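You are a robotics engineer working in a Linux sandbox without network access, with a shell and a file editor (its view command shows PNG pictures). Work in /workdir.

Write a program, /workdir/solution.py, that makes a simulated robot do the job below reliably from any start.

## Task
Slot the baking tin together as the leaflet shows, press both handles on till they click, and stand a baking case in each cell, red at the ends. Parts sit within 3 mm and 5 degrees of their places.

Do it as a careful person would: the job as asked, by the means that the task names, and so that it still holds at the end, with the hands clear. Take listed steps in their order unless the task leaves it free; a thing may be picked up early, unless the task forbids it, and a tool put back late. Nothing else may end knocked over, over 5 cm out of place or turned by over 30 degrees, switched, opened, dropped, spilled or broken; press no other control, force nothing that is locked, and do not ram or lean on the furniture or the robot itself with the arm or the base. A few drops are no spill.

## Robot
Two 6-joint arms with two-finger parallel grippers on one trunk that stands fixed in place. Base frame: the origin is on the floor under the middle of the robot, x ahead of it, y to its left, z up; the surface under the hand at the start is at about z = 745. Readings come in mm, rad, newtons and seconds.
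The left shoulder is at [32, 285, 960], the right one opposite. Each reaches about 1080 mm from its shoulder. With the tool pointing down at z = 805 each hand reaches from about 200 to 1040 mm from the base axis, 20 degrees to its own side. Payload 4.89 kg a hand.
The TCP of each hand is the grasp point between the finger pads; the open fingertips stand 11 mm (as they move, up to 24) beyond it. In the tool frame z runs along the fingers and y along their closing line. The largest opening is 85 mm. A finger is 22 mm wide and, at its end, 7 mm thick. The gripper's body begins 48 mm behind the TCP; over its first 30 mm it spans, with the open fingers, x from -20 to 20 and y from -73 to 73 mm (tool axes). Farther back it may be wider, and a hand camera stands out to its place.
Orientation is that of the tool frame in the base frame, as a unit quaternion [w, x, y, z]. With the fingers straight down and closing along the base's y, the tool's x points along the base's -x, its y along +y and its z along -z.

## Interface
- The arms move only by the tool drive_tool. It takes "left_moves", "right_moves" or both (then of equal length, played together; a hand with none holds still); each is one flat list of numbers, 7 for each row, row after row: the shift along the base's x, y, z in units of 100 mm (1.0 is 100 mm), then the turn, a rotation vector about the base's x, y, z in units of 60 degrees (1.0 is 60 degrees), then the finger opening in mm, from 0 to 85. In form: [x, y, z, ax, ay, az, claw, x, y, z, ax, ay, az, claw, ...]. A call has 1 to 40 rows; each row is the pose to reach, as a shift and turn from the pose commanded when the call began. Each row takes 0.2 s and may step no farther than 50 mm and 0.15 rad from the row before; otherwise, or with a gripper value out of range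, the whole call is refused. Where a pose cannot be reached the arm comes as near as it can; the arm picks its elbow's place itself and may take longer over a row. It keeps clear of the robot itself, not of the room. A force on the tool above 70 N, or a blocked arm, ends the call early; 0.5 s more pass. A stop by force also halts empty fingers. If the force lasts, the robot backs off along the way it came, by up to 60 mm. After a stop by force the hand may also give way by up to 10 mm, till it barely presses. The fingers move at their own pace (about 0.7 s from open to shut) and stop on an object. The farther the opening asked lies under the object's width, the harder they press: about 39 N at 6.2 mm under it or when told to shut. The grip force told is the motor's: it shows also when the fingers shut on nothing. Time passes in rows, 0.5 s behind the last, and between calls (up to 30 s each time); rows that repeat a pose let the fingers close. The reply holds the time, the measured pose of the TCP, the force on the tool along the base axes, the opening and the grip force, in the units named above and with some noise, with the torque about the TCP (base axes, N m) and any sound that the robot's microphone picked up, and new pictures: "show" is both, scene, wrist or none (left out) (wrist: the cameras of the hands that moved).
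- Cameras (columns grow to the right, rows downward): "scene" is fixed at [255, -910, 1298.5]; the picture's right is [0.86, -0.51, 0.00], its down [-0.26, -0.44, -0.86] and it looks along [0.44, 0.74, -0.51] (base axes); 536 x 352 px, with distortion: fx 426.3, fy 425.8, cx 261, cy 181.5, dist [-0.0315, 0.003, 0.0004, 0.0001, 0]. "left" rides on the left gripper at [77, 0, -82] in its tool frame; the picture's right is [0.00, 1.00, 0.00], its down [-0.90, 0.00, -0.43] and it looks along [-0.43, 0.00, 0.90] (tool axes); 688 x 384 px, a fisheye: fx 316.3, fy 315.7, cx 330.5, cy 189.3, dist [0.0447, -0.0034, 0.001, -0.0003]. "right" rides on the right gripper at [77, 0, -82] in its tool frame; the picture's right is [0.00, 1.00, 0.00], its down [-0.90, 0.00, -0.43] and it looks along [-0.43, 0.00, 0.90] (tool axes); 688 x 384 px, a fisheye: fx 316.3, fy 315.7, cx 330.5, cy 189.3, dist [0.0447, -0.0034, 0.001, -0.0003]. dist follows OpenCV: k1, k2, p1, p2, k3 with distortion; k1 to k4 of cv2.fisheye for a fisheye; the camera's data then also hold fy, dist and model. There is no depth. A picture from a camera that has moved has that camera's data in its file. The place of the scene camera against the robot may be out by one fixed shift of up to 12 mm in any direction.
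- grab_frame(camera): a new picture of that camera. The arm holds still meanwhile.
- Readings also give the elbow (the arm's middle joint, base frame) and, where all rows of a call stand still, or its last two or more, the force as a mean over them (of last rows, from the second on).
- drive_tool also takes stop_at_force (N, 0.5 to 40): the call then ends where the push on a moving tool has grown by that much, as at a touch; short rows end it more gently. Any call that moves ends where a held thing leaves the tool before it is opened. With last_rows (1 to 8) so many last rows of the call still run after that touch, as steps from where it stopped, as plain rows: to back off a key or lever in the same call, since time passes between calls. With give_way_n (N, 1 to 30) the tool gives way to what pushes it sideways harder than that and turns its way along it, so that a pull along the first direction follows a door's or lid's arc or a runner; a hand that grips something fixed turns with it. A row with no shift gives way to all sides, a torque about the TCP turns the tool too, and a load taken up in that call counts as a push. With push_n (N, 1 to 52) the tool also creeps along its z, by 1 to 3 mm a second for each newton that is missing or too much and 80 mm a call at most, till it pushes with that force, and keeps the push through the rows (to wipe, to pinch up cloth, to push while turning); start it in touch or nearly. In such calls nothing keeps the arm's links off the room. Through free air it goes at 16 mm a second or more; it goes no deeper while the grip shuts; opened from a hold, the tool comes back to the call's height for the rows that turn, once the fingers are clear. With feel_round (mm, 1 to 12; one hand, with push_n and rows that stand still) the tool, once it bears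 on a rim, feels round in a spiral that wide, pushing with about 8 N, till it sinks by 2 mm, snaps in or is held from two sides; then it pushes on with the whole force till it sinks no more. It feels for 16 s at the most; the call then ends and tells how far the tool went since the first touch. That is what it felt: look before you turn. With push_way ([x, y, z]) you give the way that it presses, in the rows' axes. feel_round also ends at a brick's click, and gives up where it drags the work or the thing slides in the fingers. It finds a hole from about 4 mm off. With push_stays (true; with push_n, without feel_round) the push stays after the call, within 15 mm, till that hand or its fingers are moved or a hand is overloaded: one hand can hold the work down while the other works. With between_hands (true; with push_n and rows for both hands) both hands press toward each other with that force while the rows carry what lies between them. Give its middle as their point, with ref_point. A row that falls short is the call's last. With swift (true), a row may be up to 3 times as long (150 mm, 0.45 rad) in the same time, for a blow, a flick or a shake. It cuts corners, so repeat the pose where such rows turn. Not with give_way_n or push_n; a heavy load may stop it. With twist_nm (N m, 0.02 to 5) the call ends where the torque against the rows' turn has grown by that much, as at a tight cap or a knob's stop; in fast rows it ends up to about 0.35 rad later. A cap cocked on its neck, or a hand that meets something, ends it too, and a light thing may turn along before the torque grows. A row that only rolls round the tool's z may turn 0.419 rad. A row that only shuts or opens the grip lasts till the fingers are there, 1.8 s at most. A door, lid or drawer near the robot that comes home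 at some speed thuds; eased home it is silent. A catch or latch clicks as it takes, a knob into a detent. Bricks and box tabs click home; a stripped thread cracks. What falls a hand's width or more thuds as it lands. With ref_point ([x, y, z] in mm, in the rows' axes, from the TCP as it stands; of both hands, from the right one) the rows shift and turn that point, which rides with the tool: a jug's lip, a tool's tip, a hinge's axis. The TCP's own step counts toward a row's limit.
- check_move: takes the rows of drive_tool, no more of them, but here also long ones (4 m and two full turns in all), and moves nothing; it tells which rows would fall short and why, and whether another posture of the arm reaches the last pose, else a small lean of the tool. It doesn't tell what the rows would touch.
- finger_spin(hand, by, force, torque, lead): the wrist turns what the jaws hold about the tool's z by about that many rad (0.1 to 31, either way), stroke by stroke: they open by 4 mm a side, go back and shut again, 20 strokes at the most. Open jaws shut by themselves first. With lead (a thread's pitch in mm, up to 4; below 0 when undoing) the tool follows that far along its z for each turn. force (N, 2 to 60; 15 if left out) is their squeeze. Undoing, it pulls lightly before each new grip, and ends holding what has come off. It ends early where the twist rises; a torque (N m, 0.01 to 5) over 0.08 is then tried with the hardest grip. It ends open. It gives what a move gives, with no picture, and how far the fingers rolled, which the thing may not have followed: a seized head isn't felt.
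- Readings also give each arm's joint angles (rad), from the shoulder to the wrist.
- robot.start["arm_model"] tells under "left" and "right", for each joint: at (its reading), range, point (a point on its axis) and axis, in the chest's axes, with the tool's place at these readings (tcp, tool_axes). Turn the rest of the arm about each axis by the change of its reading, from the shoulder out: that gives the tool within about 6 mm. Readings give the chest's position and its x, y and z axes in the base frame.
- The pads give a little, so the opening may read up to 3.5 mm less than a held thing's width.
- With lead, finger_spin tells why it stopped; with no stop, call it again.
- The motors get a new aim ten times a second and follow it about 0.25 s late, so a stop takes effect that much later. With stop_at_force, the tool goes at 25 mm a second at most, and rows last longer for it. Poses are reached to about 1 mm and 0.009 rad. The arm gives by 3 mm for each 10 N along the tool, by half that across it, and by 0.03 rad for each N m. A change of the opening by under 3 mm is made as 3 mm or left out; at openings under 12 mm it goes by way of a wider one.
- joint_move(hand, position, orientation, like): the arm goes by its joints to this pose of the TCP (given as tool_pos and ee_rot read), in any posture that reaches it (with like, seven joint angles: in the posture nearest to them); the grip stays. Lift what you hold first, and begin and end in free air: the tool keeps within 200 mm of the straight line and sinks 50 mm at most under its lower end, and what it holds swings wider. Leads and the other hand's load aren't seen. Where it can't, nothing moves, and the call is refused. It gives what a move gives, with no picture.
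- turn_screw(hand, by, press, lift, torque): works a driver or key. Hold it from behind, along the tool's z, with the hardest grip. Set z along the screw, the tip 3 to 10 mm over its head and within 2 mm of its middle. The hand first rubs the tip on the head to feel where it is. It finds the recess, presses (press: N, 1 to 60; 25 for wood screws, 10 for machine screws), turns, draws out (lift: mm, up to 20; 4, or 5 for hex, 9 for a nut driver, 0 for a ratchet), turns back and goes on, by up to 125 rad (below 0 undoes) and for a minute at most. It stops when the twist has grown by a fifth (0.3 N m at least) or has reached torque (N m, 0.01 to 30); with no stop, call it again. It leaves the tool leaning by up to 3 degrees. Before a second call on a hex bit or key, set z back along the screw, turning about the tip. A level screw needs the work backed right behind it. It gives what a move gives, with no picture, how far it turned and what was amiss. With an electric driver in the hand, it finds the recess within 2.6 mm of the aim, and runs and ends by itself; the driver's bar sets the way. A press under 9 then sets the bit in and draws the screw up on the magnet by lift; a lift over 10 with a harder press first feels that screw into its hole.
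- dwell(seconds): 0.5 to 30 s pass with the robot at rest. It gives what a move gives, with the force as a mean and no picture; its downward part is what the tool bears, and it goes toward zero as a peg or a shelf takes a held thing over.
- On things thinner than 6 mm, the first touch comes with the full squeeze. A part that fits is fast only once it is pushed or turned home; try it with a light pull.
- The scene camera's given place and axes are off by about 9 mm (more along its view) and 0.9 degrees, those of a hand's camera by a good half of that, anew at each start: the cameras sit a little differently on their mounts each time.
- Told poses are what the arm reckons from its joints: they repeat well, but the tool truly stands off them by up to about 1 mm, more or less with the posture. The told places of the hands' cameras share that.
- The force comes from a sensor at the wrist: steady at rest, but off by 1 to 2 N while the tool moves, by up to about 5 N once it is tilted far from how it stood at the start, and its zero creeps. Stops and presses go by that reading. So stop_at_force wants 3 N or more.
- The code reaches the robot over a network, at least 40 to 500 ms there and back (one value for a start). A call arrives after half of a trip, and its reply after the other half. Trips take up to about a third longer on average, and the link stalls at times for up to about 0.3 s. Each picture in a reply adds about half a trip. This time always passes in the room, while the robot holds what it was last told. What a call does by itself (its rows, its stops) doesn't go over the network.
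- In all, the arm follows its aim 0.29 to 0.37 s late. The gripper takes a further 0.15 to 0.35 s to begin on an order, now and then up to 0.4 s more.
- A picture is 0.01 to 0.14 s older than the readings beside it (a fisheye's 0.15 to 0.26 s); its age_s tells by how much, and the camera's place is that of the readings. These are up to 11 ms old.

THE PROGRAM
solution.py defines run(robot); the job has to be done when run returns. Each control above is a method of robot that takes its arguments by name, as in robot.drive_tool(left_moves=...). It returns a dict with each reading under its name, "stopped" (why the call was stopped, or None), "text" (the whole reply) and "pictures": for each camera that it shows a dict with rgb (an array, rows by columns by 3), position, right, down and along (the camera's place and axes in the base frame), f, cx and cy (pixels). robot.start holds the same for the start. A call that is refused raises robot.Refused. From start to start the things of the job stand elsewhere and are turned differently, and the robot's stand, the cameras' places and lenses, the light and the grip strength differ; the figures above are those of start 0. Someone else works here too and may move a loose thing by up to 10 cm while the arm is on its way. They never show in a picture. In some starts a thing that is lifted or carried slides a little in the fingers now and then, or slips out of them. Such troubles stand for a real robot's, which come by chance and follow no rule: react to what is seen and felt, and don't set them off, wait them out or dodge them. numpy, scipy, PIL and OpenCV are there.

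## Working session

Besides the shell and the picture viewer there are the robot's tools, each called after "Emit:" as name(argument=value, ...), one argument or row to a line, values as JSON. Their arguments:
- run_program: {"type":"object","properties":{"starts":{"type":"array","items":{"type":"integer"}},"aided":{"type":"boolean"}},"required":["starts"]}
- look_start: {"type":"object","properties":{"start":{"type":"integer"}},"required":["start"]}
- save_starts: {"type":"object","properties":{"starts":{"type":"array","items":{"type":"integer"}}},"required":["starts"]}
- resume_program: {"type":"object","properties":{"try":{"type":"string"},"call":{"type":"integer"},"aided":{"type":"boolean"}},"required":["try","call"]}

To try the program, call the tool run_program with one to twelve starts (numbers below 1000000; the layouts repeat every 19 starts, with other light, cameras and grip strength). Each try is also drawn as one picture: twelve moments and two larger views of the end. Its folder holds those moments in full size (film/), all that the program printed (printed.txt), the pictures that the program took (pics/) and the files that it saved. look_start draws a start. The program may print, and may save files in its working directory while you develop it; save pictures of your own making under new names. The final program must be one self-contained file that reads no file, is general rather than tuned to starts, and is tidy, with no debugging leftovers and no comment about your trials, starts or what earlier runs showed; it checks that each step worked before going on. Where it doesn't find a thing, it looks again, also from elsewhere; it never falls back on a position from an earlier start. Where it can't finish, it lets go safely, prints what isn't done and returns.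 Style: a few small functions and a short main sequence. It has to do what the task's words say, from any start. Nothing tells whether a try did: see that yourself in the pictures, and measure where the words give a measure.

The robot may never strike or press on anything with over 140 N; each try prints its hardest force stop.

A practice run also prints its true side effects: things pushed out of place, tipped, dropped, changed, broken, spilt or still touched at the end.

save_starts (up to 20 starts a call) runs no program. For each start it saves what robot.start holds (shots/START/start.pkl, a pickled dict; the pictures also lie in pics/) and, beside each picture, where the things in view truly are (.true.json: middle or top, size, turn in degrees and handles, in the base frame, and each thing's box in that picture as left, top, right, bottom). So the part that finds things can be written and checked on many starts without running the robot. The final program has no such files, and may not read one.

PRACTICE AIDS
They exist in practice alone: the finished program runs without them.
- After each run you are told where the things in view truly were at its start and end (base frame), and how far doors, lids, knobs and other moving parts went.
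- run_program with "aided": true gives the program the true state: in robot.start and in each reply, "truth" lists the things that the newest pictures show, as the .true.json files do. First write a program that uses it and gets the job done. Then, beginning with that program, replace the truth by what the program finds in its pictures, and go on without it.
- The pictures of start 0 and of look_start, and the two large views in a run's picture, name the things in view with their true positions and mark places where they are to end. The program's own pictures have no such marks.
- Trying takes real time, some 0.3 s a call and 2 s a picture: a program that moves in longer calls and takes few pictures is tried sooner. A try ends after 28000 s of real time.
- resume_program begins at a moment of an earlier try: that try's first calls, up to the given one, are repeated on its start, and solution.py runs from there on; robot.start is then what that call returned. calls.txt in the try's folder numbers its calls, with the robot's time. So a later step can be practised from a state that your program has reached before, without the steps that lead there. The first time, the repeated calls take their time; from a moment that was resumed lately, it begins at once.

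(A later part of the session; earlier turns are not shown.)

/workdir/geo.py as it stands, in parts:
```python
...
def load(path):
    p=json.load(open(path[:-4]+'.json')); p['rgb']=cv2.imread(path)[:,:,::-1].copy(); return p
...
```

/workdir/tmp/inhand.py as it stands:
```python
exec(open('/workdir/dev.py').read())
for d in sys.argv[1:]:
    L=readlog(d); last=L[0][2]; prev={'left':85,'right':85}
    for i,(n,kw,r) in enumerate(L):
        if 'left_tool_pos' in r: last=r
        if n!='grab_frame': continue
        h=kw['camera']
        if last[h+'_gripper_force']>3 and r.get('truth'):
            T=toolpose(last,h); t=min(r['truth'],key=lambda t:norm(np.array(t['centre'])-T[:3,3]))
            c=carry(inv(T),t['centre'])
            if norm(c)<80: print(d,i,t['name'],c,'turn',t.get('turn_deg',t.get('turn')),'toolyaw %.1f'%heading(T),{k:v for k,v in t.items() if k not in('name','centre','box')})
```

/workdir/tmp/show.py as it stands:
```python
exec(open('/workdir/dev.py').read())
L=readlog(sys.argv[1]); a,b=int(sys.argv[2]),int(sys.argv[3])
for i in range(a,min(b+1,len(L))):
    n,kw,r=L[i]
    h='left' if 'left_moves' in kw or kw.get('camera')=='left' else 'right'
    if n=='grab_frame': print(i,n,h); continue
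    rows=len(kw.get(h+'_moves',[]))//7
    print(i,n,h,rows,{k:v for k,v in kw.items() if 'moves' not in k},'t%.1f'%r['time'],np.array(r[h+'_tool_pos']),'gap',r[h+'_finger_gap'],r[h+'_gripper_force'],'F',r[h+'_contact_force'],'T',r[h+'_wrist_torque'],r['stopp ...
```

Emit:
run_program(
  starts=[0,2,3,4,6,7,10,11,13,14,15,5],
  aided=true,
)

```text
start 0: the program ran to its end; ended at 343 s after 126 calls; force stops 0; side effects: tin side0 is still touched; picture: runs/009_start0/film.png
truly, at the start (base frame, mm): tin base middle [687.0, -166.0, 773.0], turned -92.0 degrees; long tin wall middle [743.0, 145.0, 777.0], turned -90.0 degrees; long tin wall middle [821.0, 145.0, 777.0], turned -90.0 degrees; short tin wall middle [548.0, 145.0, 777.0], turned -90.0 degrees; short tin wall middle [626.0, 145.0, 777.0], turned -90.0 degrees; long divider middle [782.0, 145.0, 777.0], turned -90.0 degrees; short divider middle [587.0, 145.0, 777.0], turned -90.0 degrees; short divider middle [665.0, 145.0, 777.0], turned -90.0 degrees; short divider middle [704.0, 145.0, 777.0], turned -90.0 degrees; red baking case middle [554.0, -354.0, 783.0], turned 13.0 degrees; red baking case middle [653.0, -460.0, 783.0], turned 74.0 degrees; cream baking case middle [566.0, -470.0, 783.0], turned -85.0 degrees; cream baking case middle [641.0, -383.0, 783.0], turned -91.0 degrees; cream baking case middle [647.0, -553.0, 783.0], turned -88.0 degrees; cream baking case middle [713.0, -374.0, 783.0], turned -161.0 degrees; red baking case middle [569.0, -555.0, 783.0], turned -91.0 degrees
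truly, at the end (base frame, mm): tin base middle [687.0, -166.0, 773.0], turned -92.0 degrees; long tin wall middle [749.0, -163.0, 828.0], turned 88.0 degrees; long tin wall middle [625.0, -164.0, 771.0], turned 88.0 degrees; short tin wall middle [548.0, 145.0, 777.0], turned -90.0 degrees; short tin wall middle [626.0, 145.0, 777.0], turned -90.0 degrees; long divider middle [782.0, 145.0, 777.0], turned -90.0 degrees; short divider middle [587.0, 145.0, 777.0], turned -90.0 degrees; short divider middle [665.0, 145.0, 777.0], turned -90.0 degrees; short divider middle [704.0, 145.0, 777.0], turned -90.0 degrees; red baking case middle [554.0, -354.0, 783.0], turned 13.0 degrees; red baking case middle [653.0, -460.0, 783.0], turned 74.0 degrees; cream baking case middle [566.0, -470.0, 783.0], turned -85.0 degrees; cream baking case middle [641.0, -383.0, 783.0], turned -91.0 degrees; cream baking case middle [647.0, -553.0, 783.0], turned -88.0 degrees; cream baking case middle [713.0, -374.0, 783.0], turned -161.0 degrees; red baking case middle [569.0, -555.0, 783.0], turned -91.0 degrees
the long wall does not go into its place
)
    ~~~~~^^^^^^^^^^^^^^^^^^^^
  File "solution.py", line 990, in lower
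    raise Trouble(f"the {model.name} does not go into its place")
<run_path>.Trouble: the long wall does not go into its place

calls 126 real 523 cpu 52

start 2: the program ran to its end; ended at 675 s after 289 calls; force stops 0; side effects: none; picture: runs/009_start2/film.png
truly, at the start (base frame, mm): tin base middle [608.0, -116.0, 773.0], turned -37.0 degrees; long tin wall middle [693.0, 195.0, 777.0], turned -90.0 degrees; long tin wall middle [771.0, 195.0, 777.0], turned -90.0 degrees; short tin wall middle [498.0, 195.0, 777.0], turned -90.0 degrees; short tin wall middle [576.0, 195.0, 777.0], turned -90.0 degrees; long divider middle [732.0, 195.0, 777.0], turned -90.0 degrees; short divider middle [537.0, 195.0, 777.0], turned -90.0 degrees; short divider middle [615.0, 195.0, 777.0], turned -90.0 degrees; short divider middle [654.0, 195.0, 777.0], turned -90.0 degrees; red baking case middle [482.0, -332.0, 783.0], turned -124.0 degrees; red baking case middle [642.0, -411.0, 783.0], turned -180.0 degrees; cream baking case middle [523.0, -417.0, 783.0], turned -86.0 degrees; cream baking case middle [584.0, -336.0, 783.0], turned -175.0 degrees; cream baking case middle [615.0, -506.0, 783.0], turned 149.0 degrees; cream baking case middle [684.0, -343.0, 783.0], turned -86.0 degrees; red baking case middle [526.0, -502.0, 783.0], turned -92.0 degrees
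truly, at the end (base frame, mm): tin base middle [608.0, -116.0, 773.0], turned -37.0 degrees; long tin wall middle [570.0, -166.0, 771.0], turned -37.0 degrees; long tin wall middle [644.0, -66.0, 771.0], turned -37.0 degrees; short tin wall middle [512.0, -44.0, 771.0], turned -127.0 degrees; short tin wall middle [704.0, -189.0, 771.0], turned 53.0 degrees; long divider middle [608.0, -117.0, 771.0], turned -37.0 degrees; short divider middle [563.0, 36.0, 754.0], turned -24.0 degrees; short divider middle [627.0, 8.0, 753.0], turned -23.0 degrees; short divider middle [612.0, 162.0, 770.0], turned -84.0 degrees; red baking case middle [482.0, -332.0, 783.0], turned -124.0 degrees; red baking case middle [642.0, -411.0, 783.0], turned -180.0 degrees; cream baking case middle [523.0, -417.0, 783.0], turned -86.0 degrees; cream baking case middle [584.0, -336.0, 783.0], turned -175.0 degrees; cream baking case middle [615.0, -506.0, 783.0], turned 149.0 degrees; cream baking case middle [684.0, -343.0, 783.0], turned -86.0 degrees; red baking case middle [526.0, -502.0, 783.0], turned -92.0 degrees
calls 289 real 773 cpu 62

start 3: the program ran to its end; ended at 1209 s after 472 calls; force stops 0; side effects: none; picture: runs/009_start3/film.png
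truly, at the start (base frame, mm): tin base middle [483.0, 40.0, 773.0], turned 115.0 degrees; long tin wall middle [594.0, 345.0, 777.0], turned -90.0 degrees; long tin wall middle [672.0, 345.0, 777.0], turned -90.0 degrees; short tin wall middle [399.0, 345.0, 777.0], turned -90.0 degrees; short tin wall middle [477.0, 345.0, 777.0], turned -90.0 degrees; long divider middle [633.0, 345.0, 777.0], turned -90.0 degrees; short divider middle [438.0, 345.0, 777.0], turned -90.0 degrees; short divider middle [516.0, 345.0, 777.0], turned -90.0 degrees; short divider middle [555.0, 345.0, 777.0], turned -90.0 degrees; red baking case middle [415.0, -170.0, 783.0], turned -93.0 degrees; red baking case middle [493.0, -255.0, 783.0], turned -90.0 degrees; cream baking case middle [385.0, -250.0, 783.0], turned -174.0 degrees; cream baking case middle [493.0, -170.0, 783.0], turned -93.0 degrees; cream baking case middle [493.0, -340.0, 783.0], turned -90.0 degrees; cream baking case middle [564.0, -181.0, 783.0], turned 36.0 degrees; red baking case middle [408.0, -350.0, 783.0], turned 84.0 degrees
truly, at the end (base frame, mm): tin base middle [483.0, 40.0, 773.0], turned 115.0 degrees; long tin wall middle [539.0, 66.0, 771.0], turned -65.0 degrees; long tin wall middle [427.0, 13.0, 771.0], turned -65.0 degrees; short tin wall middle [431.0, 148.0, 771.0], turned 25.0 degrees; short tin wall middle [534.0, -68.0, 771.0], turned 25.0 degrees; long divider middle [483.0, 40.0, 771.0], turned -65.0 degrees; short divider middle [483.0, 40.0, 771.0], turned 25.0 degrees; short divider middle [458.0, 92.0, 771.0], turned 25.0 degrees; short divider middle [508.0, -13.0, 771.0], turned 25.0 degrees; red baking case middle [468.0, -1.0, 801.0], turned -155.0 degrees; red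 baking case middle [493.0, -255.0, 783.0], turned -90.0 degrees; cream baking case middle [443.0, 54.0, 777.0], turned 117.0 degrees; cream baking case middle [500.0, 78.0, 777.0], turned -155.0 degrees; cream baking case middle [504.0, -196.0, 783.0], turned -114.0 degrees; cream baking case middle [537.0, -117.0, 780.0], turned 10.0 degrees; red baking case middle [408.0, -350.0, 783.0], turned 84.0 degrees
calls 472 real 1613 cpu 220

start 4: the program ran to its end; ended at 1027 s after 405 calls; force stops 0; side effects: none; picture: runs/009_start4/film.png
truly, at the start (base frame, mm): tin base middle [667.0, -9.0, 773.0], turned -100.0 degrees; long tin wall middle [694.0, 295.0, 777.0], turned -90.0 degrees; long tin wall middle [772.0, 295.0, 777.0], turned -90.0 degrees; short tin wall middle [499.0, 295.0, 777.0], turned -90.0 degrees; short tin wall middle [577.0, 295.0, 777.0], turned -90.0 degrees; long divider middle [733.0, 295.0, 777.0], turned -90.0 degrees; short divider middle [538.0, 295.0, 777.0], turned -90.0 degrees; short divider middle [616.0, 295.0, 777.0], turned -90.0 degrees; short divider middle [655.0, 295.0, 777.0], turned -90.0 degrees; red baking case middle [507.0, -165.0, 780.0], turned -113.0 degrees; red baking case middle [600.0, -300.0, 783.0], turned 125.0 degrees; cream baking case middle [495.0, -311.0, 783.0], turned 110.0 degrees; cream baking case middle [593.0, -220.0, 783.0], turned -93.0 degrees; cream baking case middle [593.0, -390.0, 783.0], turned -90.0 degrees; cream baking case middle [677.0, -235.0, 783.0], turned -87.0 degrees; red baking case middle [515.0, -390.0, 783.0], turned -93.0 degrees
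truly, at the end (base frame, mm): tin base middle [667.0, -9.0, 773.0], turned -100.0 degrees; long tin wall middle [606.0, 1.0, 774.0], turned -100.0 degrees; long tin wall middle [591.0, -34.0, 750.0], turned 56.0 degrees; short tin wall middle [499.0, 295.0, 777.0], turned -90.0 degrees; short tin wall middle [577.0, 295.0, 777.0], turned -90.0 degrees; long divider middle [733.0, 295.0, 777.0], turned -90.0 degrees; short divider middle [538.0, 295.0, 777.0], turned -90.0 degrees; short divider middle [616.0, 295.0, 777.0], turned -90.0 degrees; short divider middle [655.0, 295.0, 777.0], turned -90.0 degrees; red baking case middle [507.0, -165.0, 780.0], turned -113.0 degrees; red baking case middle [600.0, -300.0, 783.0], turned 125.0 degrees; cream baking case middle [495.0, -311.0, 783.0], turned 110.0 degrees; cream baking case middle [593.0, -220.0, 783.0], turned -93.0 degrees; cream baking case middle [593.0, -390.0, 783.0], turned -90.0 degrees; cream baking case middle [677.0, -235.0, 783.0], turned -87.0 degrees; red baking case middle [515.0, -390.0, 783.0], turned -93.0 degrees
the long wall slipped out of the fingers
no long wall was found
no long wall was found
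no long wall was found
no long wall was found
 continue
    ~~~~~~~^^^^^^^^^^^^^^^^^^^^^
  File "solution.py", line 1032, in install
    raise Trouble(f"the {model.name} could not be put in")
<run_path>.Trouble: the long wall could not be put in

calls 405 real 1322 cpu 312

start 6: the program ran to its end; ended at 769 s after 321 calls; force stops 0; side effects: none; picture: runs/009_start6/film.png
truly, at the start (base frame, mm): tin base middle [579.0, -4.0, 773.0], turned 151.0 degrees; long tin wall middle [644.0, 295.0, 777.0], turned -90.0 degrees; long tin wall middle [722.0, 295.0, 777.0], turned -90.0 degrees; short tin wall middle [449.0, 295.0, 777.0], turned -90.0 degrees; short tin wall middle [527.0, 295.0, 777.0], turned -90.0 degrees; long divider middle [683.0, 295.0, 777.0], turned -90.0 degrees; short divider middle [488.0, 295.0, 777.0], turned -90.0 degrees; short divider middle [566.0, 295.0, 777.0], turned -90.0 degrees; short divider middle [605.0, 295.0, 777.0], turned -90.0 degrees; red baking case middle [475.0, -249.0, 783.0], turned 1.0 degrees; red baking case middle [542.0, -320.0, 783.0], turned -88.0 degrees; cream baking case middle [464.0, -323.0, 783.0], turned -85.0 degrees; cream baking case middle [539.0, -235.0, 783.0], turned -91.0 degrees; cream baking case middle [545.0, -405.0, 783.0], turned -88.0 degrees; cream baking case middle [623.0, -246.0, 783.0], turned -85.0 degrees; red baking case middle [467.0, -408.0, 783.0], turned -91.0 degrees
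truly, at the end (base frame, mm): tin base middle [579.0, -4.0, 773.0], turned 151.0 degrees; long tin wall middle [549.0, -59.0, 771.0], turned -29.0 degrees; long tin wall middle [608.0, 50.0, 771.0], turned -29.0 degrees; short tin wall middle [473.0, 52.0, 771.0], turned 61.0 degrees; short tin wall middle [684.0, -62.0, 771.0], turned 62.0 degrees; long divider middle [579.0, -5.0, 771.0], turned -28.0 degrees; short divider middle [547.0, 145.0, 754.0], turned -1.0 degrees; short divider middle [547.0, 188.0, 759.0], turned -37.0 degrees; short divider middle [529.0, 121.0, 774.0], turned -2.0 degrees; red baking case middle [475.0, -249.0, 783.0], turned 1.0 degrees; red baking case middle [542.0, -320.0, 783.0], turned -88.0 degrees; cream baking case middle [464.0, -323.0, 783.0], turned -85.0 degrees; cream baking case middle [539.0, -235.0, 783.0], turned -91.0 degrees; cream baking case middle [545.0, -405.0, 783.0], turned -88.0 degrees; cream baking case middle [623.0, -246.0, 783.0], turned -85.0 degrees; red baking case middle [467.0, -408.0, 783.0], turned -91.0 degrees
the long divider slipped out of the fingers
calls 321 real 971 cpu 143

start 7: the program ran to its end; ended at 730 s after 298 calls; force stops 0; side effects: tin handle0 is still touched; picture: runs/009_start7/film.png
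truly, at the start (base frame, mm): tin base middle [525.0, 9.0, 773.0], turned 171.0 degrees; long tin wall middle [594.0, 305.0, 777.0], turned -95.0 degrees; long tin wall middle [672.0, 298.0, 777.0], turned -95.0 degrees; short tin wall middle [400.0, 321.0, 777.0], turned -95.0 degrees; short tin wall middle [477.0, 314.0, 777.0], turned -95.0 degrees; long divider middle [633.0, 302.0, 777.0], turned -95.0 degrees; short divider middle [438.0, 318.0, 777.0], turned -95.0 degrees; short divider middle [516.0, 311.0, 777.0], turned -95.0 degrees; short divider middle [555.0, 308.0, 777.0], turned -95.0 degrees; red baking case middle [365.0, -187.0, 781.0], turned -52.0 degrees; red baking case middle [544.0, -289.0, 783.0], turned -17.0 degrees; cream baking case middle [391.0, -277.0, 783.0], turned -153.0 degrees; cream baking case middle [508.0, -162.0, 779.0], turned 171.0 degrees; cream baking case middle [498.0, -410.0, 783.0], turned -55.0 degrees; cream baking case middle [589.0, -208.0, 783.0], turned 57.0 degrees; red baking case middle [394.0, -386.0, 783.0], turned -140.0 degrees
truly, at the end (base frame, mm): tin base middle [525.0, 9.0, 773.0], turned 171.0 degrees; long tin wall middle [515.0, -53.0, 771.0], turned 170.0 degrees; long tin wall middle [536.0, 69.0, 771.0], turned 171.0 degrees; short tin wall middle [644.0, -12.0, 771.0], turned -100.0 degrees; short tin wall middle [407.0, 28.0, 771.0], turned -100.0 degrees; long divider middle [525.0, 8.0, 771.0], turned 170.0 degrees; short divider middle [582.0, -2.0, 771.0], turned -99.0 degrees; short divider middle [525.0, 8.0, 771.0], turned -100.0 degrees; short divider middle [468.0, 18.0, 771.0], turned -99.0 degrees; red baking case middle [365.0, -187.0, 781.0], turned -52.0 degrees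; red baking case middle [544.0, -289.0, 783.0], turned -17.0 degrees; cream baking case middle [391.0, -277.0, 783.0], turned -153.0 degrees; cream baking case middle [508.0, -162.0, 779.0], turned 171.0 degrees; cream baking case middle [498.0, -410.0, 783.0], turned -55.0 degrees; cream baking case middle [589.0, -208.0, 783.0], turned 57.0 degrees; red baking case middle [394.0, -386.0, 783.0], turned -140.0 degrees
the right hand cannot reach [ 485. -200.  895.]
^^^^^^^^^
  File "solution.py", line 627, in arrive
    raise Trouble(f"the {self.side} hand cannot reach {target[:3, 3].round()}")
<run_path>.Trouble: the right hand cannot reach [ 485. -200.  895.]

calls 298 real 1011 cpu 130

start 10: the program ran to its end; ended at 368 s after 167 calls; force stops 0; side effects: none; picture: runs/009_start10/film.png
truly, at the start (base frame, mm): tin base middle [588.0, -76.0, 773.0], turned 19.0 degrees; long tin wall middle [643.0, 195.0, 777.0], turned -90.0 degrees; long tin wall middle [721.0, 195.0, 777.0], turned -90.0 degrees; short tin wall middle [448.0, 195.0, 777.0], turned -90.0 degrees; short tin wall middle [526.0, 195.0, 777.0], turned -90.0 degrees; long divider middle [682.0, 195.0, 777.0], turned -90.0 degrees; short divider middle [487.0, 195.0, 777.0], turned -90.0 degrees; short divider middle [565.0, 195.0, 777.0], turned -90.0 degrees; short divider middle [604.0, 195.0, 777.0], turned -90.0 degrees; red baking case middle [439.0, -321.0, 783.0], turned -150.0 degrees; red baking case middle [543.0, -405.0, 783.0], turned -90.0 degrees; cream baking case middle [465.0, -405.0, 783.0], turned -87.0 degrees; cream baking case middle [524.0, -292.0, 783.0], turned -146.0 degrees; cream baking case middle [531.0, -483.0, 783.0], turned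 101.0 degrees; cream baking case middle [623.0, -314.0, 783.0], turned -57.0 degrees; red baking case middle [465.0, -490.0, 783.0], turned -93.0 degrees
truly, at the end (base frame, mm): tin base middle [588.0, -76.0, 773.0], turned 19.0 degrees; long tin wall middle [615.0, -24.0, 785.0], turned -129.0 degrees; long tin wall middle [568.0, -18.0, 771.0], turned -161.0 degrees; short tin wall middle [493.0, 95.0, 756.0], turned -134.0 degrees; short tin wall middle [608.0, 104.0, 756.0], turned -161.0 degrees; long divider middle [594.0, -100.0, 759.0], turned -159.0 degrees; short divider middle [487.0, 196.0, 777.0], turned -90.0 degrees; short divider middle [565.0, 195.0, 777.0], turned -90.0 degrees; short divider middle [605.0, 199.0, 777.0], turned -90.0 degrees; red baking case middle [439.0, -321.0, 783.0], turned -150.0 degrees; red baking case middle [543.0, -405.0, 783.0], turned -90.0 degrees; cream baking case middle [465.0, -405.0, 783.0], turned -87.0 degrees; cream baking case middle [524.0, -292.0, 783.0], turned -146.0 degrees; cream baking case middle [531.0, -483.0, 783.0], turned 101.0 degrees; cream baking case middle [623.0, -314.0, 783.0], turned -57.0 degrees; red baking case middle [465.0, -490.0, 783.0], turned -93.0 degrees
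calls 167 real 492 cpu 51

start 11: the program ran to its end; ended at 763 s after 340 calls; force stops 0; side effects: none; picture: runs/009_start11/film.png
truly, at the start (base frame, mm): tin base middle [469.0, -104.0, 773.0], turned 3.0 degrees; long tin wall middle [543.0, 195.0, 777.0], turned -90.0 degrees; long tin wall middle [621.0, 195.0, 777.0], turned -90.0 degrees; short tin wall middle [348.0, 195.0, 777.0], turned -90.0 degrees; short tin wall middle [426.0, 195.0, 777.0], turned -90.0 degrees; long divider middle [582.0, 195.0, 777.0], turned -90.0 degrees; short divider middle [387.0, 195.0, 777.0], turned -90.0 degrees; short divider middle [465.0, 195.0, 777.0], turned -90.0 degrees; short divider middle [504.0, 195.0, 777.0], turned -90.0 degrees; red baking case middle [331.0, -261.0, 779.0], turned -8.0 degrees; red baking case middle [417.0, -399.0, 783.0], turned 54.0 degrees; cream baking case middle [335.0, -415.0, 783.0], turned -131.0 degrees; cream baking case middle [443.0, -320.0, 783.0], turned -93.0 degrees; cream baking case middle [431.0, -502.0, 783.0], turned -91.0 degrees; cream baking case middle [527.0, -263.0, 779.0], turned -68.0 degrees; red baking case middle [336.0, -490.0, 783.0], turned -6.0 degrees
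truly, at the end (base frame, mm): tin base middle [469.0, -104.0, 773.0], turned 3.0 degrees; long tin wall middle [474.0, -166.0, 771.0], turned 3.0 degrees; long tin wall middle [466.0, -42.0, 771.0], turned 3.0 degrees; short tin wall middle [350.0, -111.0, 771.0], turned -87.0 degrees; short tin wall middle [589.0, -97.0, 771.0], turned -87.0 degrees; long divider middle [470.0, -104.0, 771.0], turned 3.0 degrees; short divider middle [528.0, -101.0, 771.0], turned -87.0 degrees; short divider middle [470.0, -103.0, 771.0], turned -87.0 degrees; short divider middle [412.0, -107.0, 771.0], turned -87.0 degrees; red baking case middle [330.0, -260.0, 778.0], turned -2.0 degrees; red baking case middle [417.0, -399.0, 783.0], turned 54.0 degrees; cream baking case middle [389.0, -219.0, 773.0], turned -19.0 degrees; cream baking case middle [445.0, -133.0, 799.0], turned -87.0 degrees; cream baking case middle [431.0, -502.0, 783.0], turned -91.0 degrees; cream baking case middle [527.0, -263.0, 779.0], turned -68.0 degrees; red baking case middle [336.0, -490.0, 783.0], turned -6.0 degrees
calls 340 real 1015 cpu 129

start 13: the program ran to its end; ended at 640 s after 267 calls; force stops 0; side effects: none; picture: runs/009_start13/film.png
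truly, at the start (base frame, mm): tin base middle [700.0, -60.0, 773.0], turned -90.0 degrees; long tin wall middle [743.0, 245.0, 777.0], turned -90.0 degrees; long tin wall middle [821.0, 245.0, 777.0], turned -90.0 degrees; short tin wall middle [548.0, 245.0, 777.0], turned -90.0 degrees; short tin wall middle [626.0, 245.0, 777.0], turned -90.0 degrees; long divider middle [782.0, 245.0, 777.0], turned -90.0 degrees; short divider middle [587.0, 245.0, 777.0], turned -90.0 degrees; short divider middle [665.0, 245.0, 777.0], turned -90.0 degrees; short divider middle [704.0, 245.0, 777.0], turned -90.0 degrees; red baking case middle [560.0, -231.0, 783.0], turned -139.0 degrees; red baking case middle [643.0, -355.0, 783.0], turned -90.0 degrees; cream baking case middle [573.0, -366.0, 783.0], turned -109.0 degrees; cream baking case middle [643.0, -270.0, 783.0], turned -93.0 degrees; cream baking case middle [654.0, -464.0, 783.0], turned -37.0 degrees; cream baking case middle [742.0, -279.0, 783.0], turned -115.0 degrees; red baking case middle [565.0, -440.0, 783.0], turned -93.0 degrees
truly, at the end (base frame, mm): tin base middle [700.0, -60.0, 773.0], turned -90.0 degrees; long tin wall middle [638.0, -59.0, 771.0], turned -90.0 degrees; long tin wall middle [762.0, -60.0, 771.0], turned -90.0 degrees; short tin wall middle [700.0, 60.0, 771.0], turned 0.0 degrees; short tin wall middle [701.0, -180.0, 771.0], turned 0.0 degrees; long divider middle [747.0, 79.0, 795.0], turned -92.0 degrees; short divider middle [580.0, 31.0, 749.0], turned -62.0 degrees; short divider middle [695.0, 20.0, 822.0], turned -170.0 degrees; short divider middle [697.0, 136.0, 756.0], turned -91.0 degrees; red baking case middle [560.0, -231.0, 783.0], turned -139.0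 degrees; red baking case middle [643.0, -355.0, 783.0], turned -90.0 degrees; cream baking case middle [573.0, -366.0, 783.0], turned -109.0 degrees; cream baking case middle [643.0, -270.0, 783.0], turned -93.0 degrees; cream baking case middle [654.0, -464.0, 783.0], turned -37.0 degrees; cream baking case middle [742.0, -279.0, 783.0], turned -115.0 degrees; red baking case middle [565.0, -440.0, 783.0], turned -93.0 degrees
calls 267 real 751 cpu 64

start 14: the program ran to its end; ended at 1157 s after 425 calls; force stops 0; side effects: none; picture: runs/009_start14/film.png
truly, at the start (base frame, mm): tin base middle [685.0, -115.0, 773.0], turned -19.0 degrees; long tin wall middle [744.0, 195.0, 777.0], turned -90.0 degrees; long tin wall middle [822.0, 195.0, 777.0], turned -90.0 degrees; short tin wall middle [549.0, 195.0, 777.0], turned -90.0 degrees; short tin wall middle [627.0, 195.0, 777.0], turned -90.0 degrees; long divider middle [783.0, 195.0, 777.0], turned -90.0 degrees; short divider middle [588.0, 195.0, 777.0], turned -90.0 degrees; short divider middle [666.0, 195.0, 777.0], turned -90.0 degrees; short divider middle [705.0, 195.0, 777.0], turned -90.0 degrees; red baking case middle [530.0, -328.0, 783.0], turned 150.0 degrees; red baking case middle [643.0, -405.0, 783.0], turned -90.0 degrees; cream baking case middle [583.0, -410.0, 783.0], turned -89.0 degrees; cream baking case middle [607.0, -291.0, 783.0], turned -74.0 degrees; cream baking case middle [643.0, -490.0, 783.0], turned -90.0 degrees; cream baking case middle [727.0, -335.0, 783.0], turned -87.0 degrees; red baking case middle [565.0, -490.0, 783.0], turned -93.0 degrees
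truly, at the end (base frame, mm): tin base middle [685.0, -115.0, 773.0], turned -19.0 degrees; long tin wall middle [706.0, -57.0, 771.0], turned 161.0 degrees; long tin wall middle [666.0, -174.0, 771.0], turned -19.0 degrees; short tin wall middle [799.0, -153.0, 771.0], turned -109.0 degrees; short tin wall middle [572.0, -76.0, 771.0], turned 71.0 degrees; long divider middle [686.0, -115.0, 771.0], turned -19.0 degrees; short divider middle [631.0, -97.0, 771.0], turned 71.0 degrees; short divider middle [689.0, -116.0, 794.0], turned 71.0 degrees; short divider middle [752.0, 25.0, 753.0], turned -104.0 degrees; red baking case middle [530.0, -328.0, 783.0], turned 150.0 degrees; red baking case middle [643.0, -405.0, 783.0], turned -90.0 degrees; cream baking case middle [583.0, -410.0, 783.0], turned -88.0 degrees; cream baking case middle [607.0, -291.0, 783.0], turned -74.0 degrees; cream baking case middle [643.0, -490.0, 783.0], turned -90.0 degrees; cream baking case middle [727.0, -335.0, 783.0], turned -87.0 degrees; red baking case middle [565.0, -490.0, 783.0], turned -93.0 degrees
calls 425 real 1264 cpu 130

start 15: the program ran to its end; ended at 318 s after 124 calls; force stops 0; side effects: tin side0 is still touched; picture: runs/009_start15/film.png
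truly, at the start (base frame, mm): tin base middle [712.0, 36.0, 773.0], turned -6.0 degrees; long tin wall middle [744.0, 295.0, 777.0], turned -90.0 degrees; long tin wall middle [822.0, 295.0, 777.0], turned -90.0 degrees; short tin wall middle [549.0, 295.0, 777.0], turned -90.0 degrees; short tin wall middle [627.0, 295.0, 777.0], turned -90.0 degrees; long divider middle [783.0, 295.0, 777.0], turned -90.0 degrees; short divider middle [588.0, 295.0, 777.0], turned -90.0 degrees; short divider middle [666.0, 295.0, 777.0], turned -90.0 degrees; short divider middle [705.0, 295.0, 777.0], turned -90.0 degrees; red baking case middle [527.0, -164.0, 779.0], turned 21.0 degrees; red baking case middle [643.0, -305.0, 783.0], turned -90.0 degrees; cream baking case middle [565.0, -305.0, 783.0], turned -87.0 degrees; cream baking case middle [630.0, -203.0, 783.0], turned 66.0 degrees; cream baking case middle [657.0, -369.0, 783.0], turned 103.0 degrees; cream baking case middle [727.0, -235.0, 783.0], turned -87.0 degrees; red baking case middle [534.0, -374.0, 783.0], turned -29.0 degrees
truly, at the end (base frame, mm): tin base middle [712.0, 36.0, 773.0], turned -6.0 degrees; long tin wall middle [724.0, 97.0, 828.0], turned -7.0 degrees; long tin wall middle [706.0, -26.0, 771.0], turned -6.0 degrees; short tin wall middle [549.0, 295.0, 777.0], turned -90.0 degrees; short tin wall middle [627.0, 295.0, 777.0], turned -90.0 degrees; long divider middle [783.0, 295.0, 777.0], turned -90.0 degrees; short divider middle [588.0, 295.0, 777.0], turned -90.0 degrees; short divider middle [666.0, 295.0, 777.0], turned -90.0 degrees; short divider middle [705.0, 295.0, 777.0], turned -90.0 degrees; red baking case middle [527.0, -164.0, 779.0], turned 21.0 degrees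; red baking case middle [643.0, -305.0, 783.0], turned -90.0 degrees; cream baking case middle [565.0, -305.0, 783.0], turned -87.0 degrees; cream baking case middle [630.0, -203.0, 783.0], turned 66.0 degrees; cream baking case middle [657.0, -369.0, 783.0], turned 103.0 degrees; cream baking case middle [727.0, -235.0, 783.0], turned -87.0 degrees; red baking case middle [534.0, -374.0, 783.0], turned -29.0 degrees
the long wall does not go into its place
)
    ~~~~~^^^^^^^^^^^^^^^^^^^^
  File "solution.py", line 990, in lower
    raise Trouble(f"the {model.name} does not go into its place")
<run_path>.Trouble: the long wall does not go into its place

calls 124 real 484 cpu 50

start 5: the program ran to its end; ended at 1486 s after 512 calls; force stops 0; side effects: none; picture: runs/009_start5/film.png
truly, at the start (base frame, mm): tin base middle [502.0, -61.0, 773.0], turned -173.0 degrees; long tin wall middle [594.0, 245.0, 777.0], turned -90.0 degrees; long tin wall middle [672.0, 245.0, 777.0], turned -90.0 degrees; short tin wall middle [399.0, 245.0, 777.0], turned -90.0 degrees; short tin wall middle [477.0, 245.0, 777.0], turned -90.0 degrees; long divider middle [633.0, 245.0, 777.0], turned -90.0 degrees; short divider middle [438.0, 245.0, 777.0], turned -90.0 degrees; short divider middle [516.0, 245.0, 777.0], turned -90.0 degrees; short divider middle [555.0, 245.0, 777.0], turned -90.0 degrees; red baking case middle [413.0, -241.0, 783.0], turned -114.0 degrees; red baking case middle [493.0, -355.0, 783.0], turned -90.0 degrees; cream baking case middle [415.0, -355.0, 783.0], turned -87.0 degrees; cream baking case middle [493.0, -270.0, 783.0], turned -93.0 degrees; cream baking case middle [497.0, -428.0, 783.0], turned 22.0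 degrees; cream baking case middle [577.0, -285.0, 783.0], turned -87.0 degrees; red baking case middle [415.0, -440.0, 783.0], turned -93.0 degrees
truly, at the end (base frame, mm): tin base middle [502.0, -61.0, 773.0], turned -173.0 degrees; long tin wall middle [493.0, 0.0, 774.0], turned 7.0 degrees; long tin wall middle [475.0, 25.0, 750.0], turned 178.0 degrees; short tin wall middle [399.0, 245.0, 777.0], turned -90.0 degrees; short tin wall middle [477.0, 245.0, 777.0], turned -90.0 degrees; long divider middle [633.0, 245.0, 777.0], turned -90.0 degrees; short divider middle [438.0, 245.0, 777.0], turned -90.0 degrees; short divider middle [516.0, 245.0, 777.0], turned -90.0 degrees; short divider middle [555.0, 245.0, 777.0], turned -90.0 degrees; red baking case middle [413.0, -241.0, 783.0], turned -114.0 degrees; red baking case middle [493.0, -355.0, 783.0], turned -90.0 degrees; cream baking case middle [415.0, -355.0, 783.0], turned -87.0 degrees; cream baking case middle [493.0, -270.0, 783.0], turned -93.0 degrees; cream baking case middle [497.0, -428.0, 783.0], turned 22.0 degrees; cream baking case middle [577.0, -285.0, 783.0], turned -87.0 degrees; red baking case middle [415.0, -440.0, 783.0], turned -93.0 degrees
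the long wall slipped out of the fingers
the long wall slipped out of the fingers
no long wall was found
no long wall was found
no long wall was found
no long wall was found
 continue
    ~~~~~~~^^^^^^^^^^^^^^^^^^^^^
  File "solution.py", line 1032, in install
    raise Trouble(f"the {model.name} could not be put in")
<run_path>.Trouble: the long wall could not be put in

calls 512 real 1762 cpu 356
```

```bash
cd /workdir; for s in 0 15 4 5; do echo "== $s"; grep -v "  seen" runs/009_start$s/notes.txt | head -48 | cut -c1-150 | grep -v "close\|cost\|pick\|calib"; done
```

```text
== 0
  0 FIRST 4
 38 long wall [  0. -62.   4.] 94.3
 71   grip 2.8 34.3 [-0.5, -0.1, 0.9]
 74   tin (687.8 -165.9 744.4 y-91.6 l0.0) 0.79
 77   lowered 5.33 [-0.33 -0.12  5.33] [0.5, -0.3, -0.1]
 78   pushed 5.33 [-0.33 -0.12  5.33] [0.4, -0.4, 0.6]
 84   seated [0.77 0.11 0.   0.   0.   0.14] 0.79 0.71
 84   seated [1.11 0.15 0.65 0.   0.   0.1 ] 0.79 0.71
 84   seated [ 1.08  0.11  0.71 -0.12  0.17  0.09] 0.79 0.71
 84 long wall [ 0. 62.  4.] 230.3
 95   grip 2.8 34.7 [-0.5, 0.1, 0.5]
 98   tin (686.8 -165.3 744.4 y-91.5 l0.0) 0.75
101   lowered 35.31 [ 0.02 -1.09 35.3 ] [-0.6, 0.1, -0.5]
104   lowered 27.6 [ 0.12 -1.59 27.6 ] [-0.7, 0.3, 0.0]
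105   pushed 23.2 [ 0.12 -1.09 23.2 ] [-1.0, -0.4, 1.2]
108   lowered 25.9 [-0.18  1.31 25.9 ] [-0.6, -0.8, 0.9]
109   pushed 25.1 [ 0.22  0.91 25.1 ] [-1.0, -0.3, 1.3]
112   lowered 24.42 [-1.38  1.11 24.4 ] [-0.4, -0.1, -0.5]
113   pushed 23.41 [-1.08  0.81 23.4 ] [-0.5, 0.4, 0.2]
116   lowered 21.93 [ 0.22 -0.59 21.9 ] [-0.7, -0.7, 0.7]
117   pushed 21.92 [ 0.22 -0.59 21.9 ] [-0.6, -0.6, 1.0]
120   lowered 22.06 [ 0.12 -0.79 22.  ] [0.6, 1.9, 1.1]
121   pushed 22.05 [ 0.22 -0.79 22.  ] [-0.4, -0.2, 1.0]
124   lowered 25.25 [ 0.02  0.91 25.2 ] [-1.1, -0.6, 1.1]
125   pushed 25.04 [ 0.12  0.91 25.  ] [-0.9, -0.4, 0.5]
126 TROUBLE the long wall does not go into its place [ 748.6 -164.5  854.6]
126 Traceback (most recent call last):
  File "solution.py", line 1066, in run
    _run(_Spy(robot))
    ~~~~^^^^^^^^^^^^^
  File "solution.py", line 1094, in _run
    install(bench, model, place); BUILT.append(k); continue
    ~~~~~~~^^^^^^^^^^^^^^^^^^^^^
  File "solution.py", line 1021, in install
    put_in(bench, hand, place)
    ~~~~~~^^^^^^^^^^^^^^^^^^^^
  File "solution.py", line 1003, in put_in
    lower(bench, hand, place)
    ~~~~~^^^^^^^^^^^^^^^^^^^^
  File "solution.py", line 990, in lower
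== 15
  0 FIRST 5
 38 long wall [  0. -62.   4.] 92.2
 71   grip 2.7 25.6 [-1.0, -0.4, -0.4]
 74   tin (712.9 35.2 745.0 y-6.1 l0.0) 0.78
 77   lowered 0.05 [0.27 0.12 0.04] [0.4, -0.6, 0.1]
 83   seated [-0.13 -0.3   0.    0.    0.   -0.04] 0.71 0.73
 83   seated [-0.19 -0.07 -0.9   0.    0.    0.01] 0.65 0.73
 83   seated [ 0.13 -0.2  -0.04  0.04 -0.7  -0.12] 0.7 0.73
 83 long wall [ 0. 62.  4.] 216.8
 93   grip 2.7 25.6 [-1.3, -0.3, -0.5]
 96   tin (713.8 35.4 745.0 y-6.3 l0.0) 0.63
 99   lowered 38.29 [-0.86  0.3  38.28] [-0.3, 0.1, -1.4]
102   lowered 29.88 [-1.46  0.3  29.88] [-0.4, 0.0, -1.4]
103   pushed 22.08 [-1.06  0.1  22.08] [-1.5, -0.2, 1.7]
106   lowered 26.59 [ 1.64 -0.8  26.58] [-0.6, 0.6, 1.5]
107   pushed 26.28 [ 1.24 -0.8  26.28] [-1.4, 0.3, 1.2]
110   lowered 25.58 [ 0.44  1.3  25.58] [0.4, -0.6, 1.0]
111   pushed 25.38 [ 0.04  1.2  25.38] [-0.4, -0.4, 1.7]
114   lowered 25.58 [-0.16 -0.7  25.58] [-0.9, 0.4, 1.4]
115   pushed 25.38 [-0.36 -0.8  25.38] [-2.6, 0.4, 3.4]
118   lowered 21.9 [-1.46  0.5  21.88] [-1.1, -0.6, 0.4]
119   pushed 21.9 [-1.56  0.5  21.88] [-1.3, -0.5, 0.8]
122   lowered 26.38 [ 2.54 -0.5  26.38] [-0.8, 0.5, 1.3]
123   pushed 26.38 [ 2.74 -0.6  26.38] [-0.8, 0.0, 1.3]
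124 TROUBLE the long wall does not go into its place [723.2  97.6 855.1]
124 Traceback (most recent call last):
  File "solution.py", line 1066, in run
    _run(_Spy(robot))
    ~~~~^^^^^^^^^^^^^
  File "solution.py", line 1094, in _run
    install(bench, model, place); BUILT.append(k); continue
    ~~~~~~~^^^^^^^^^^^^^^^^^^^^^
  File "solution.py", line 1021, in install
    put_in(bench, hand, place)
    ~~~~~~^^^^^^^^^^^^^^^^^^^^
  File "solution.py", line 1003, in put_in
    lower(bench, hand, place)
    ~~~~~^^^^^^^^^^^^^^^^^^^^
  File "solution.py", line 990, in lower
    raise Trouble(f"the {model.name} does not go into its place")
== 4
  0 FIRST 4
 38 long wall [  0. -62.   4.] 90.6
 71   grip 2.9 33.3 [0.4, 0.0, 0.3]
 73 TROUBLE the long wall slipped out of the fingers [599.6 -38.7 881.2]
 73 long wall [  0. -62.   4.] 189.7
105   grip 2.9 33.8 [0.0, -0.1, 0.3]
108   tin (667.7 -8.5 745.0 y-99.5 l0.0) 0.72
111   lowered 2.89 [-0.05 -0.06  2.89] [-0.1, 0.0, 1.2]
112   pushed 2.89 [-0.15  0.04  2.89] [0.2, -0.2, 1.5]
118   seated [ 0.15 -0.25  0.    0.    0.    0.06] 0.44 0.71
118   seated [0.09 0.26 2.68 0.   0.   0.05] 0.73 0.71
118   seated [-0.23  0.21  2.75 -0.09  0.19  0.04] 0.76 0.71
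118 long wall [ 0. 62.  4.] 299.4
191 TROUBLE no long wall was found [ 659.9   63.1 1051.3]
191 long wall [ 0. 62.  4.] 469.4
265 TROUBLE no long wall was found [ 660.1   63.6 1051.2]
265 long wall [ 0. 62.  4.] 661.3
335 TROUBLE no long wall was found [ 659.7   63.  1051. ]
335 long wall [ 0. 62.  4.] 845.4
405 TROUBLE no long wall was found [ 660.2   63.1 1051.2]
405 Traceback (most recent call last):
  File "solution.py", line 1066, in run
    _run(_Spy(robot))
    ~~~~^^^^^^^^^^^^^
  File "solution.py", line 1094, in _run
    install(bench, model, place); BUILT.append(k); continue
    ~~~~~~~^^^^^^^^^^^^^^^^^^^^^
  File "solution.py", line 1032, in install
    raise Trouble(f"the {model.name} could not be put in")
<run_path>.Trouble: the long wall could not be put in

== 5
  0 FIRST 2
 38 long wall [  0. -62.   4.] 104.3
 71   grip 2.8 33.8 [0.1, 0.1, 0.6]
 72 TROUBLE the long wall slipped out of the fingers [671.2 244.6 846.4]
 72 long wall [  0. -62.   4.] 211.4
104   grip 2.8 34.1 [-1.0, 0.5, 0.5]
106 TROUBLE the long wall slipped out of the fingers [454.2  -4.3 881.3]
106 long wall [  0. -62.   4.] 311.5
138   grip 2.8 34.7 [-0.6, -0.3, 2.4]
141   tin (501.8 -60.4 745.1 y-172.6 l0.0) 0.7
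144   lowered 2.67 [ 0.1  -0.39  2.66] [0.8, -0.1, 0.4]
145   pushed 2.67 [ 0.2  -0.29  2.66] [0.2, 0.0, 0.8]
151   seated [ 1.21  0.48  0.    0.    0.   -0.15] 0.52 0.63
151   seated [ 1.07  0.39  1.53  0.    0.   -0.05] 0.63 0.63
151   seated [ 0.46  0.1   2.39 -0.48  0.81 -0.01] 0.7 0.63
151 long wall [ 0. 62.  4.] 446.2
252 TROUBLE no long wall was found [ 661.4   68.4 1047. ]
252 long wall [ 0. 62.  4.] 722.5
340 TROUBLE no long wall was found [ 660.6   68.4 1046.7]
340 long wall [ 0. 62.  4.] 984.5
```

```bash
cd /workdir; for s in 2 3 6 7 10 11 13 14; do echo "== $s"; grep  "FIRST\|TROUBLE\|DROP\|handover\|pressed\|pushed\|side" runs/009_start$s/notes.txt | cut -c1-170; done; python3 tmp/show.py 009_start7 296 298 | cut -c1-400;  python3 -c "
import pickle
L=pickle.load(open('/workdir/runs/009_start7/log.pkl','rb')); print(L[-1][2]['text'][-900:])"
```

```text
== 2
  0 FIRST 4
174 DROP dev long divider [ 606.8 -115.   880.7]
199 DROP dev short divider [612.1  -0.6 880.5]
220 DROP dev short divider [596.5 -17.6 880.8]
289 DROP dev short divider [637.3 114.9 880.2]
== 3
  0 FIRST 12
275   pressed [-0.37  0.27 -0.08] [0.3, -1.1, 1.0] snap
287   pick (652.7 -367.7 761.1 y146.7 l88.0) again (652.6 -367.6 761.1 y146.7 l88.0) 0.63 side -33
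298   handover 0.0 0.09 21.43 [ 0.4  -2.54 -1.14 -1.95  0.05  0.21] 0.66
310   pressed [ 0.09  0.06 -0.69] [0.2, -0.6, 1.1] snap
381 DROP dev cream baking case [518.7 -97.3 899.4]
401 DROP dev cream baking case [ 508.8 -142.1  899.5]
410 TROUBLE something is in the way of the fingers at the red baking case
452 DROP dev red baking case [455.8  60.2 899.9]
472 DROP dev red baking case [463.5  77.2 898.5]
== 6
  0 FIRST 5
160 TROUBLE the long divider slipped out of the fingers [682.5 295.  856.3]
225 DROP dev short divider [569.7 122.1 879.9]
246 DROP dev short divider [577.5 162.7 880.4]
267 DROP dev short divider [559.2 106.5 881.1]
294   pick (710.6 -413.7 762.2 y162.7 l90.5) again (710.5 -413.4 762.2 y162.6 l90.5) 0.69 side -17
305   handover 0.0 -0.26 21.84 [ 0.48 -0.18 -0.43 -1.8  -0.25 -0.67] 0.7
321 DROP dev handle [627.5 -91.3 875.6]
== 7
  0 FIRST 10
279   pressed [-0.41  0.58 -0.69] [-3.3, 2.4, 0.9] snap
291   pick (673.3 -340.0 761.7 y-14.9 l90.0) again (672.7 -339.9 761.7 y-15.0 l90.0) 0.77 side -15
298 TROUBLE the right hand cannot reach [ 485. -200.  895.] [ 485.3 -197.2  895.1]
    raise Trouble(f"the {self.side} hand cannot reach {target[:3, 3].round()}")
== 10
  0 FIRST 1
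104 DROP dev long wall [616.3 -53.7 881.4]
125 DROP dev short wall [626.2  61.6 880.3]
146 DROP dev short wall [458.8  76.5 880.6]
167 DROP dev long divider [587.9 -77.5 880.8]
== 11
  0 FIRST 8
279 DROP dev handle [ 413.3 -207.8  866.1]
300 DROP dev handle [ 575.4 -388.1  866. ]
320 DROP dev cream baking case [ 443.9 -136.6  899.6]
340 DROP dev cream baking case [ 422.7 -131.5  900.3]
== 13
  0 FIRST 4
174 DROP dev long divider [722.9  22.5 880.9]
203 DROP dev short divider [683.4 -12.  881.3]
246 DROP dev short divider [689.7 134.9 880.3]
267 DROP dev short divider [732.   -2.9 880.7]
== 14
  0 FIRST 6
284 TROUBLE no short divider was found
328 DROP dev short divider [ 675.3 -144.6  880.2]
349 DROP dev short divider [731.7  33.  881.5]
376   pick (801.8 -496.8 762.0 y175.1 l91.9) again (801.7 -497.1 762.0 y175.1 l91.9) 0.78 side -5
387   handover 0.0 -0.09 22.12 [-0.15 -3.21 -2.39 -1.62 -0.63  0.6 ] 0.68
403 DROP dev handle [ 623.6 -112.8  878.9]
425 DROP dev handle [ 799.7 -153.   866.3]
296 drive_tool right 10 {} t721.4 [ 725.8 -358.5  859.4] gap 8.0 42.9 F [0.3, -0.6, -0.5] T [0.07, 0.02, -0.02]  
297 drive_tool right 29 {} t728.2 [ 485.5 -199.6  894.6] gap 8.0 43.0 F [1.1, -0.1, -1.0] T [0.0, 0.18, -0.01]  
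298 drive_tool right 10 {} t729.9 [ 485.3 -197.2  895.1] gap 8.0 43.0 F [-0.2, -0.9, -1.5] T [0.15, 0.01, 0.0]  
8, 520.0, 1040.3]
left_ee_rot: [0.001, 0.0, 1.0, 0.0]
left_contact_force: [0.4, 0.7, -0.2]
left_wrist_torque: [-0.11, 0.05, -0.03]
left_finger_gap: 85.2
left_gripper_force: 0.2
left_joint angles: [-0.55, -0.166, 0.0, 1.986, 1.822, 1.571, -0.55]
left_elbow: [3.9, 377.9, 1379.2]
right_tool_pos: [485.3, -197.2, 895.1]
right_ee_rot: [-0.125, 0.992, -0.008, 0.003]
right_contact_force: [-0.2, -0.9, -1.5]
right_wrist_torque: [0.15, 0.01, 0.0]
right_finger_gap: 8.0
right_gripper_force: 43.0
right_joint angles: [0.066, 0.087, 0.0, 2.197, 2.309, 1.321, -3.056]
right_elbow: [96.0, -411.0, 1383.0]
right hand out of reach, approached as far as the arm can: row 4 (row 4: joint 6 at its end (1 is at the shoulder); short by 3.0 mm and 0.14 rad)
right joints allow a turn about the tool's z of: [6.109, 0.0]
chest position: [-0.1, -0.1, 960.1]
chest axes: [[1.0, 0.0, 0.0], [0.0, 1.0, 0.0], [0.0, 0.0, 1.0]]
```

```bash
cd /workdir; python3 tmp/inhand.py 009_start0 009_start15 | cut -c1-200; python3 tmp/show.py 009_start0 98 105 | cut -c1-200; python3 tmp/show.py 009_start15 96 103 | cut -c1-200; grep "pick\|close" runs/009_start0/notes.txt runs/009_start15/notes.txt; grep -A14 "^2[01][0-9] short div\|^22[0-9] short div" runs/009_start14/notes.txt | head -50
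```

```text
009_start0 74 long tin wall [-0.1  -0.17 30.4 ] turn None toolyaw -91.8 {'size': [226.0, 3.0, 44.0], 'yaw': 88.0, 'tilt': 0, 'foot_top_z': [828.0, 872.0]}
009_start0 98 long tin wall [ 0.41 -0.25 26.1 ] turn None toolyaw -91.5 {'size': [226.0, 3.0, 44.0], 'yaw': 89.0, 'tilt': 1, 'foot_top_z': [831.0, 877.0]}
009_start15 74 long tin wall [ 0.04  0.01 26.4 ] turn None toolyaw 173.7 {'size': [226.0, 3.0, 44.0], 'yaw': -6.0, 'tilt': 0, 'foot_top_z': [833.0, 878.0]}
009_start15 96 long tin wall [ 0.65 -0.53 27.1 ] turn None toolyaw 173.9 {'size': [226.0, 3.0, 44.0], 'yaw': -6.0, 'tilt': 0, 'foot_top_z': [831.0, 876.0]}
98 grab_frame right
99 drive_tool right 6 {} t268.5 [ 748.8 -167.   862.3] gap 2.8 34.4 F [-0.5, 0.0, -0.3] T [0.0, -0.1, -0.01]  
100 drive_tool right 3 {} t269.9 [ 748.9 -166.9  853.7] gap 2.8 33.9 F [-0.6, -0.7, 0.3] T [0.1, -0.09, -0.01]  
101 drive_tool right 31 {'stop_at_force': 6} t273.6 [ 748.8 -168.1  831.6] gap 2.8 34.1 F [-0.6, 0.1, -0.5] T [-0.01, -0.1, 0.0] stopped in row 14 (right hand): the force on the tool changed by as muc
102 drive_tool right 5 {} t275.4 [ 749.2 -165.6  854.3] gap 2.8 34.4 F [-0.7, -0.5, -0.6] T [0.07, -0.1, 0.0]  
103 drive_tool right 3 {} t276.8 [ 749.  -167.5  854.8] gap 2.8 34.0 F [-0.7, -0.4, 0.0] T [0.07, -0.11, -0.02]  
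104 drive_tool right 32 {'stop_at_force': 6} t281.2 [ 748.9 -168.6  823.9] gap 2.8 34.1 F [-0.7, 0.3, 0.0] T [-0.04, -0.11, -0.02] stopped in row 18 (right hand): the force on the tool changed by as m
105 drive_tool right 36 {'stop_at_force': 16} t284.9 [ 748.9 -168.1  819.5] gap 2.8 33.8 F [-1.0, -0.4, 1.2] T [0.06, -0.19, 0.0] stopped in row 14 (right hand): the force on the tool changed by as mu
96 grab_frame left
97 drive_tool left 6 {} t246.3 [720.5  97.1 862.5] gap 2.7 25.2 F [-0.8, -0.3, -0.3] T [0.02, -0.11, -0.01]  
98 drive_tool left 3 {} t247.8 [720.8  97.1 855.3] gap 2.7 24.4 F [-0.5, -0.1, -0.9] T [0.01, -0.09, -0.01]  
99 drive_tool left 32 {'stop_at_force': 6} t251.0 [720.   97.3 835.2] gap 2.7 25.5 F [-0.3, 0.1, -1.4] T [-0.02, -0.05, 0.0] stopped in row 13 (left hand): the force on the tool changed by as much as 
100 drive_tool left 4 {} t252.7 [721.4  97.1 854.9] gap 2.7 25.4 F [0.2, -0.6, -1.2] T [0.08, 0.04, -0.02]  
101 drive_tool left 3 {} t254.2 [720.6  96.7 854.7] gap 2.7 25.1 F [-0.2, -0.6, -1.5] T [0.08, -0.03, -0.02]  
102 drive_tool left 31 {'stop_at_force': 6} t258.2 [719.4  97.3 826.8] gap 2.7 25.4 F [-0.4, 0.0, -1.4] T [-0.02, -0.06, -0.01] stopped in row 17 (left hand): the force on the tool changed by as much 
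103 drive_tool left 38 {'stop_at_force': 16} t262.1 [719.8  97.1 819. ] gap 2.7 25.9 F [-1.5, -0.2, 1.7] T [0.11, 0.18, 0.02] stopped in row 16 (left hand): the force on the tool changed by as much as
runs/009_start0/notes.txt: 65   close long wall (821.2 145.4 754.7 y90.2 l0.0) 0.76
runs/009_start0/notes.txt: 67   pick (821.2 145.4 754.7 y90.2 l0.0) again (821.4 145.3 754.7 y90.2 l0.0) 0.79 top -90
runs/009_start0/notes.txt: 89   close long wall (742.9 145.4 755.9 y-89.9 l0.0) 0.82
runs/009_start0/notes.txt: 91   pick (742.9 145.4 755.9 y-89.9 l0.0) again (742.9 145.4 755.9 y-90.0 l0.0) 0.87 top -90
runs/009_start15/notes.txt: 65   close long wall (822.1 295.2 755.1 y90.0 l0.0) 0.75
runs/009_start15/notes.txt: 67   pick (822.1 295.2 755.1 y90.0 l0.0) again (822.0 295.2 755.1 y89.8 l0.0) 0.6 top -90
runs/009_start15/notes.txt: 87   close long wall (743.9 295.2 756.3 y90.1 l0.0) 0.69
runs/009_start15/notes.txt: 89   pick (743.9 295.2 756.3 y90.1 l0.0) again (744.0 295.6 756.3 y90.1 l0.0) 0.77 top -90
```

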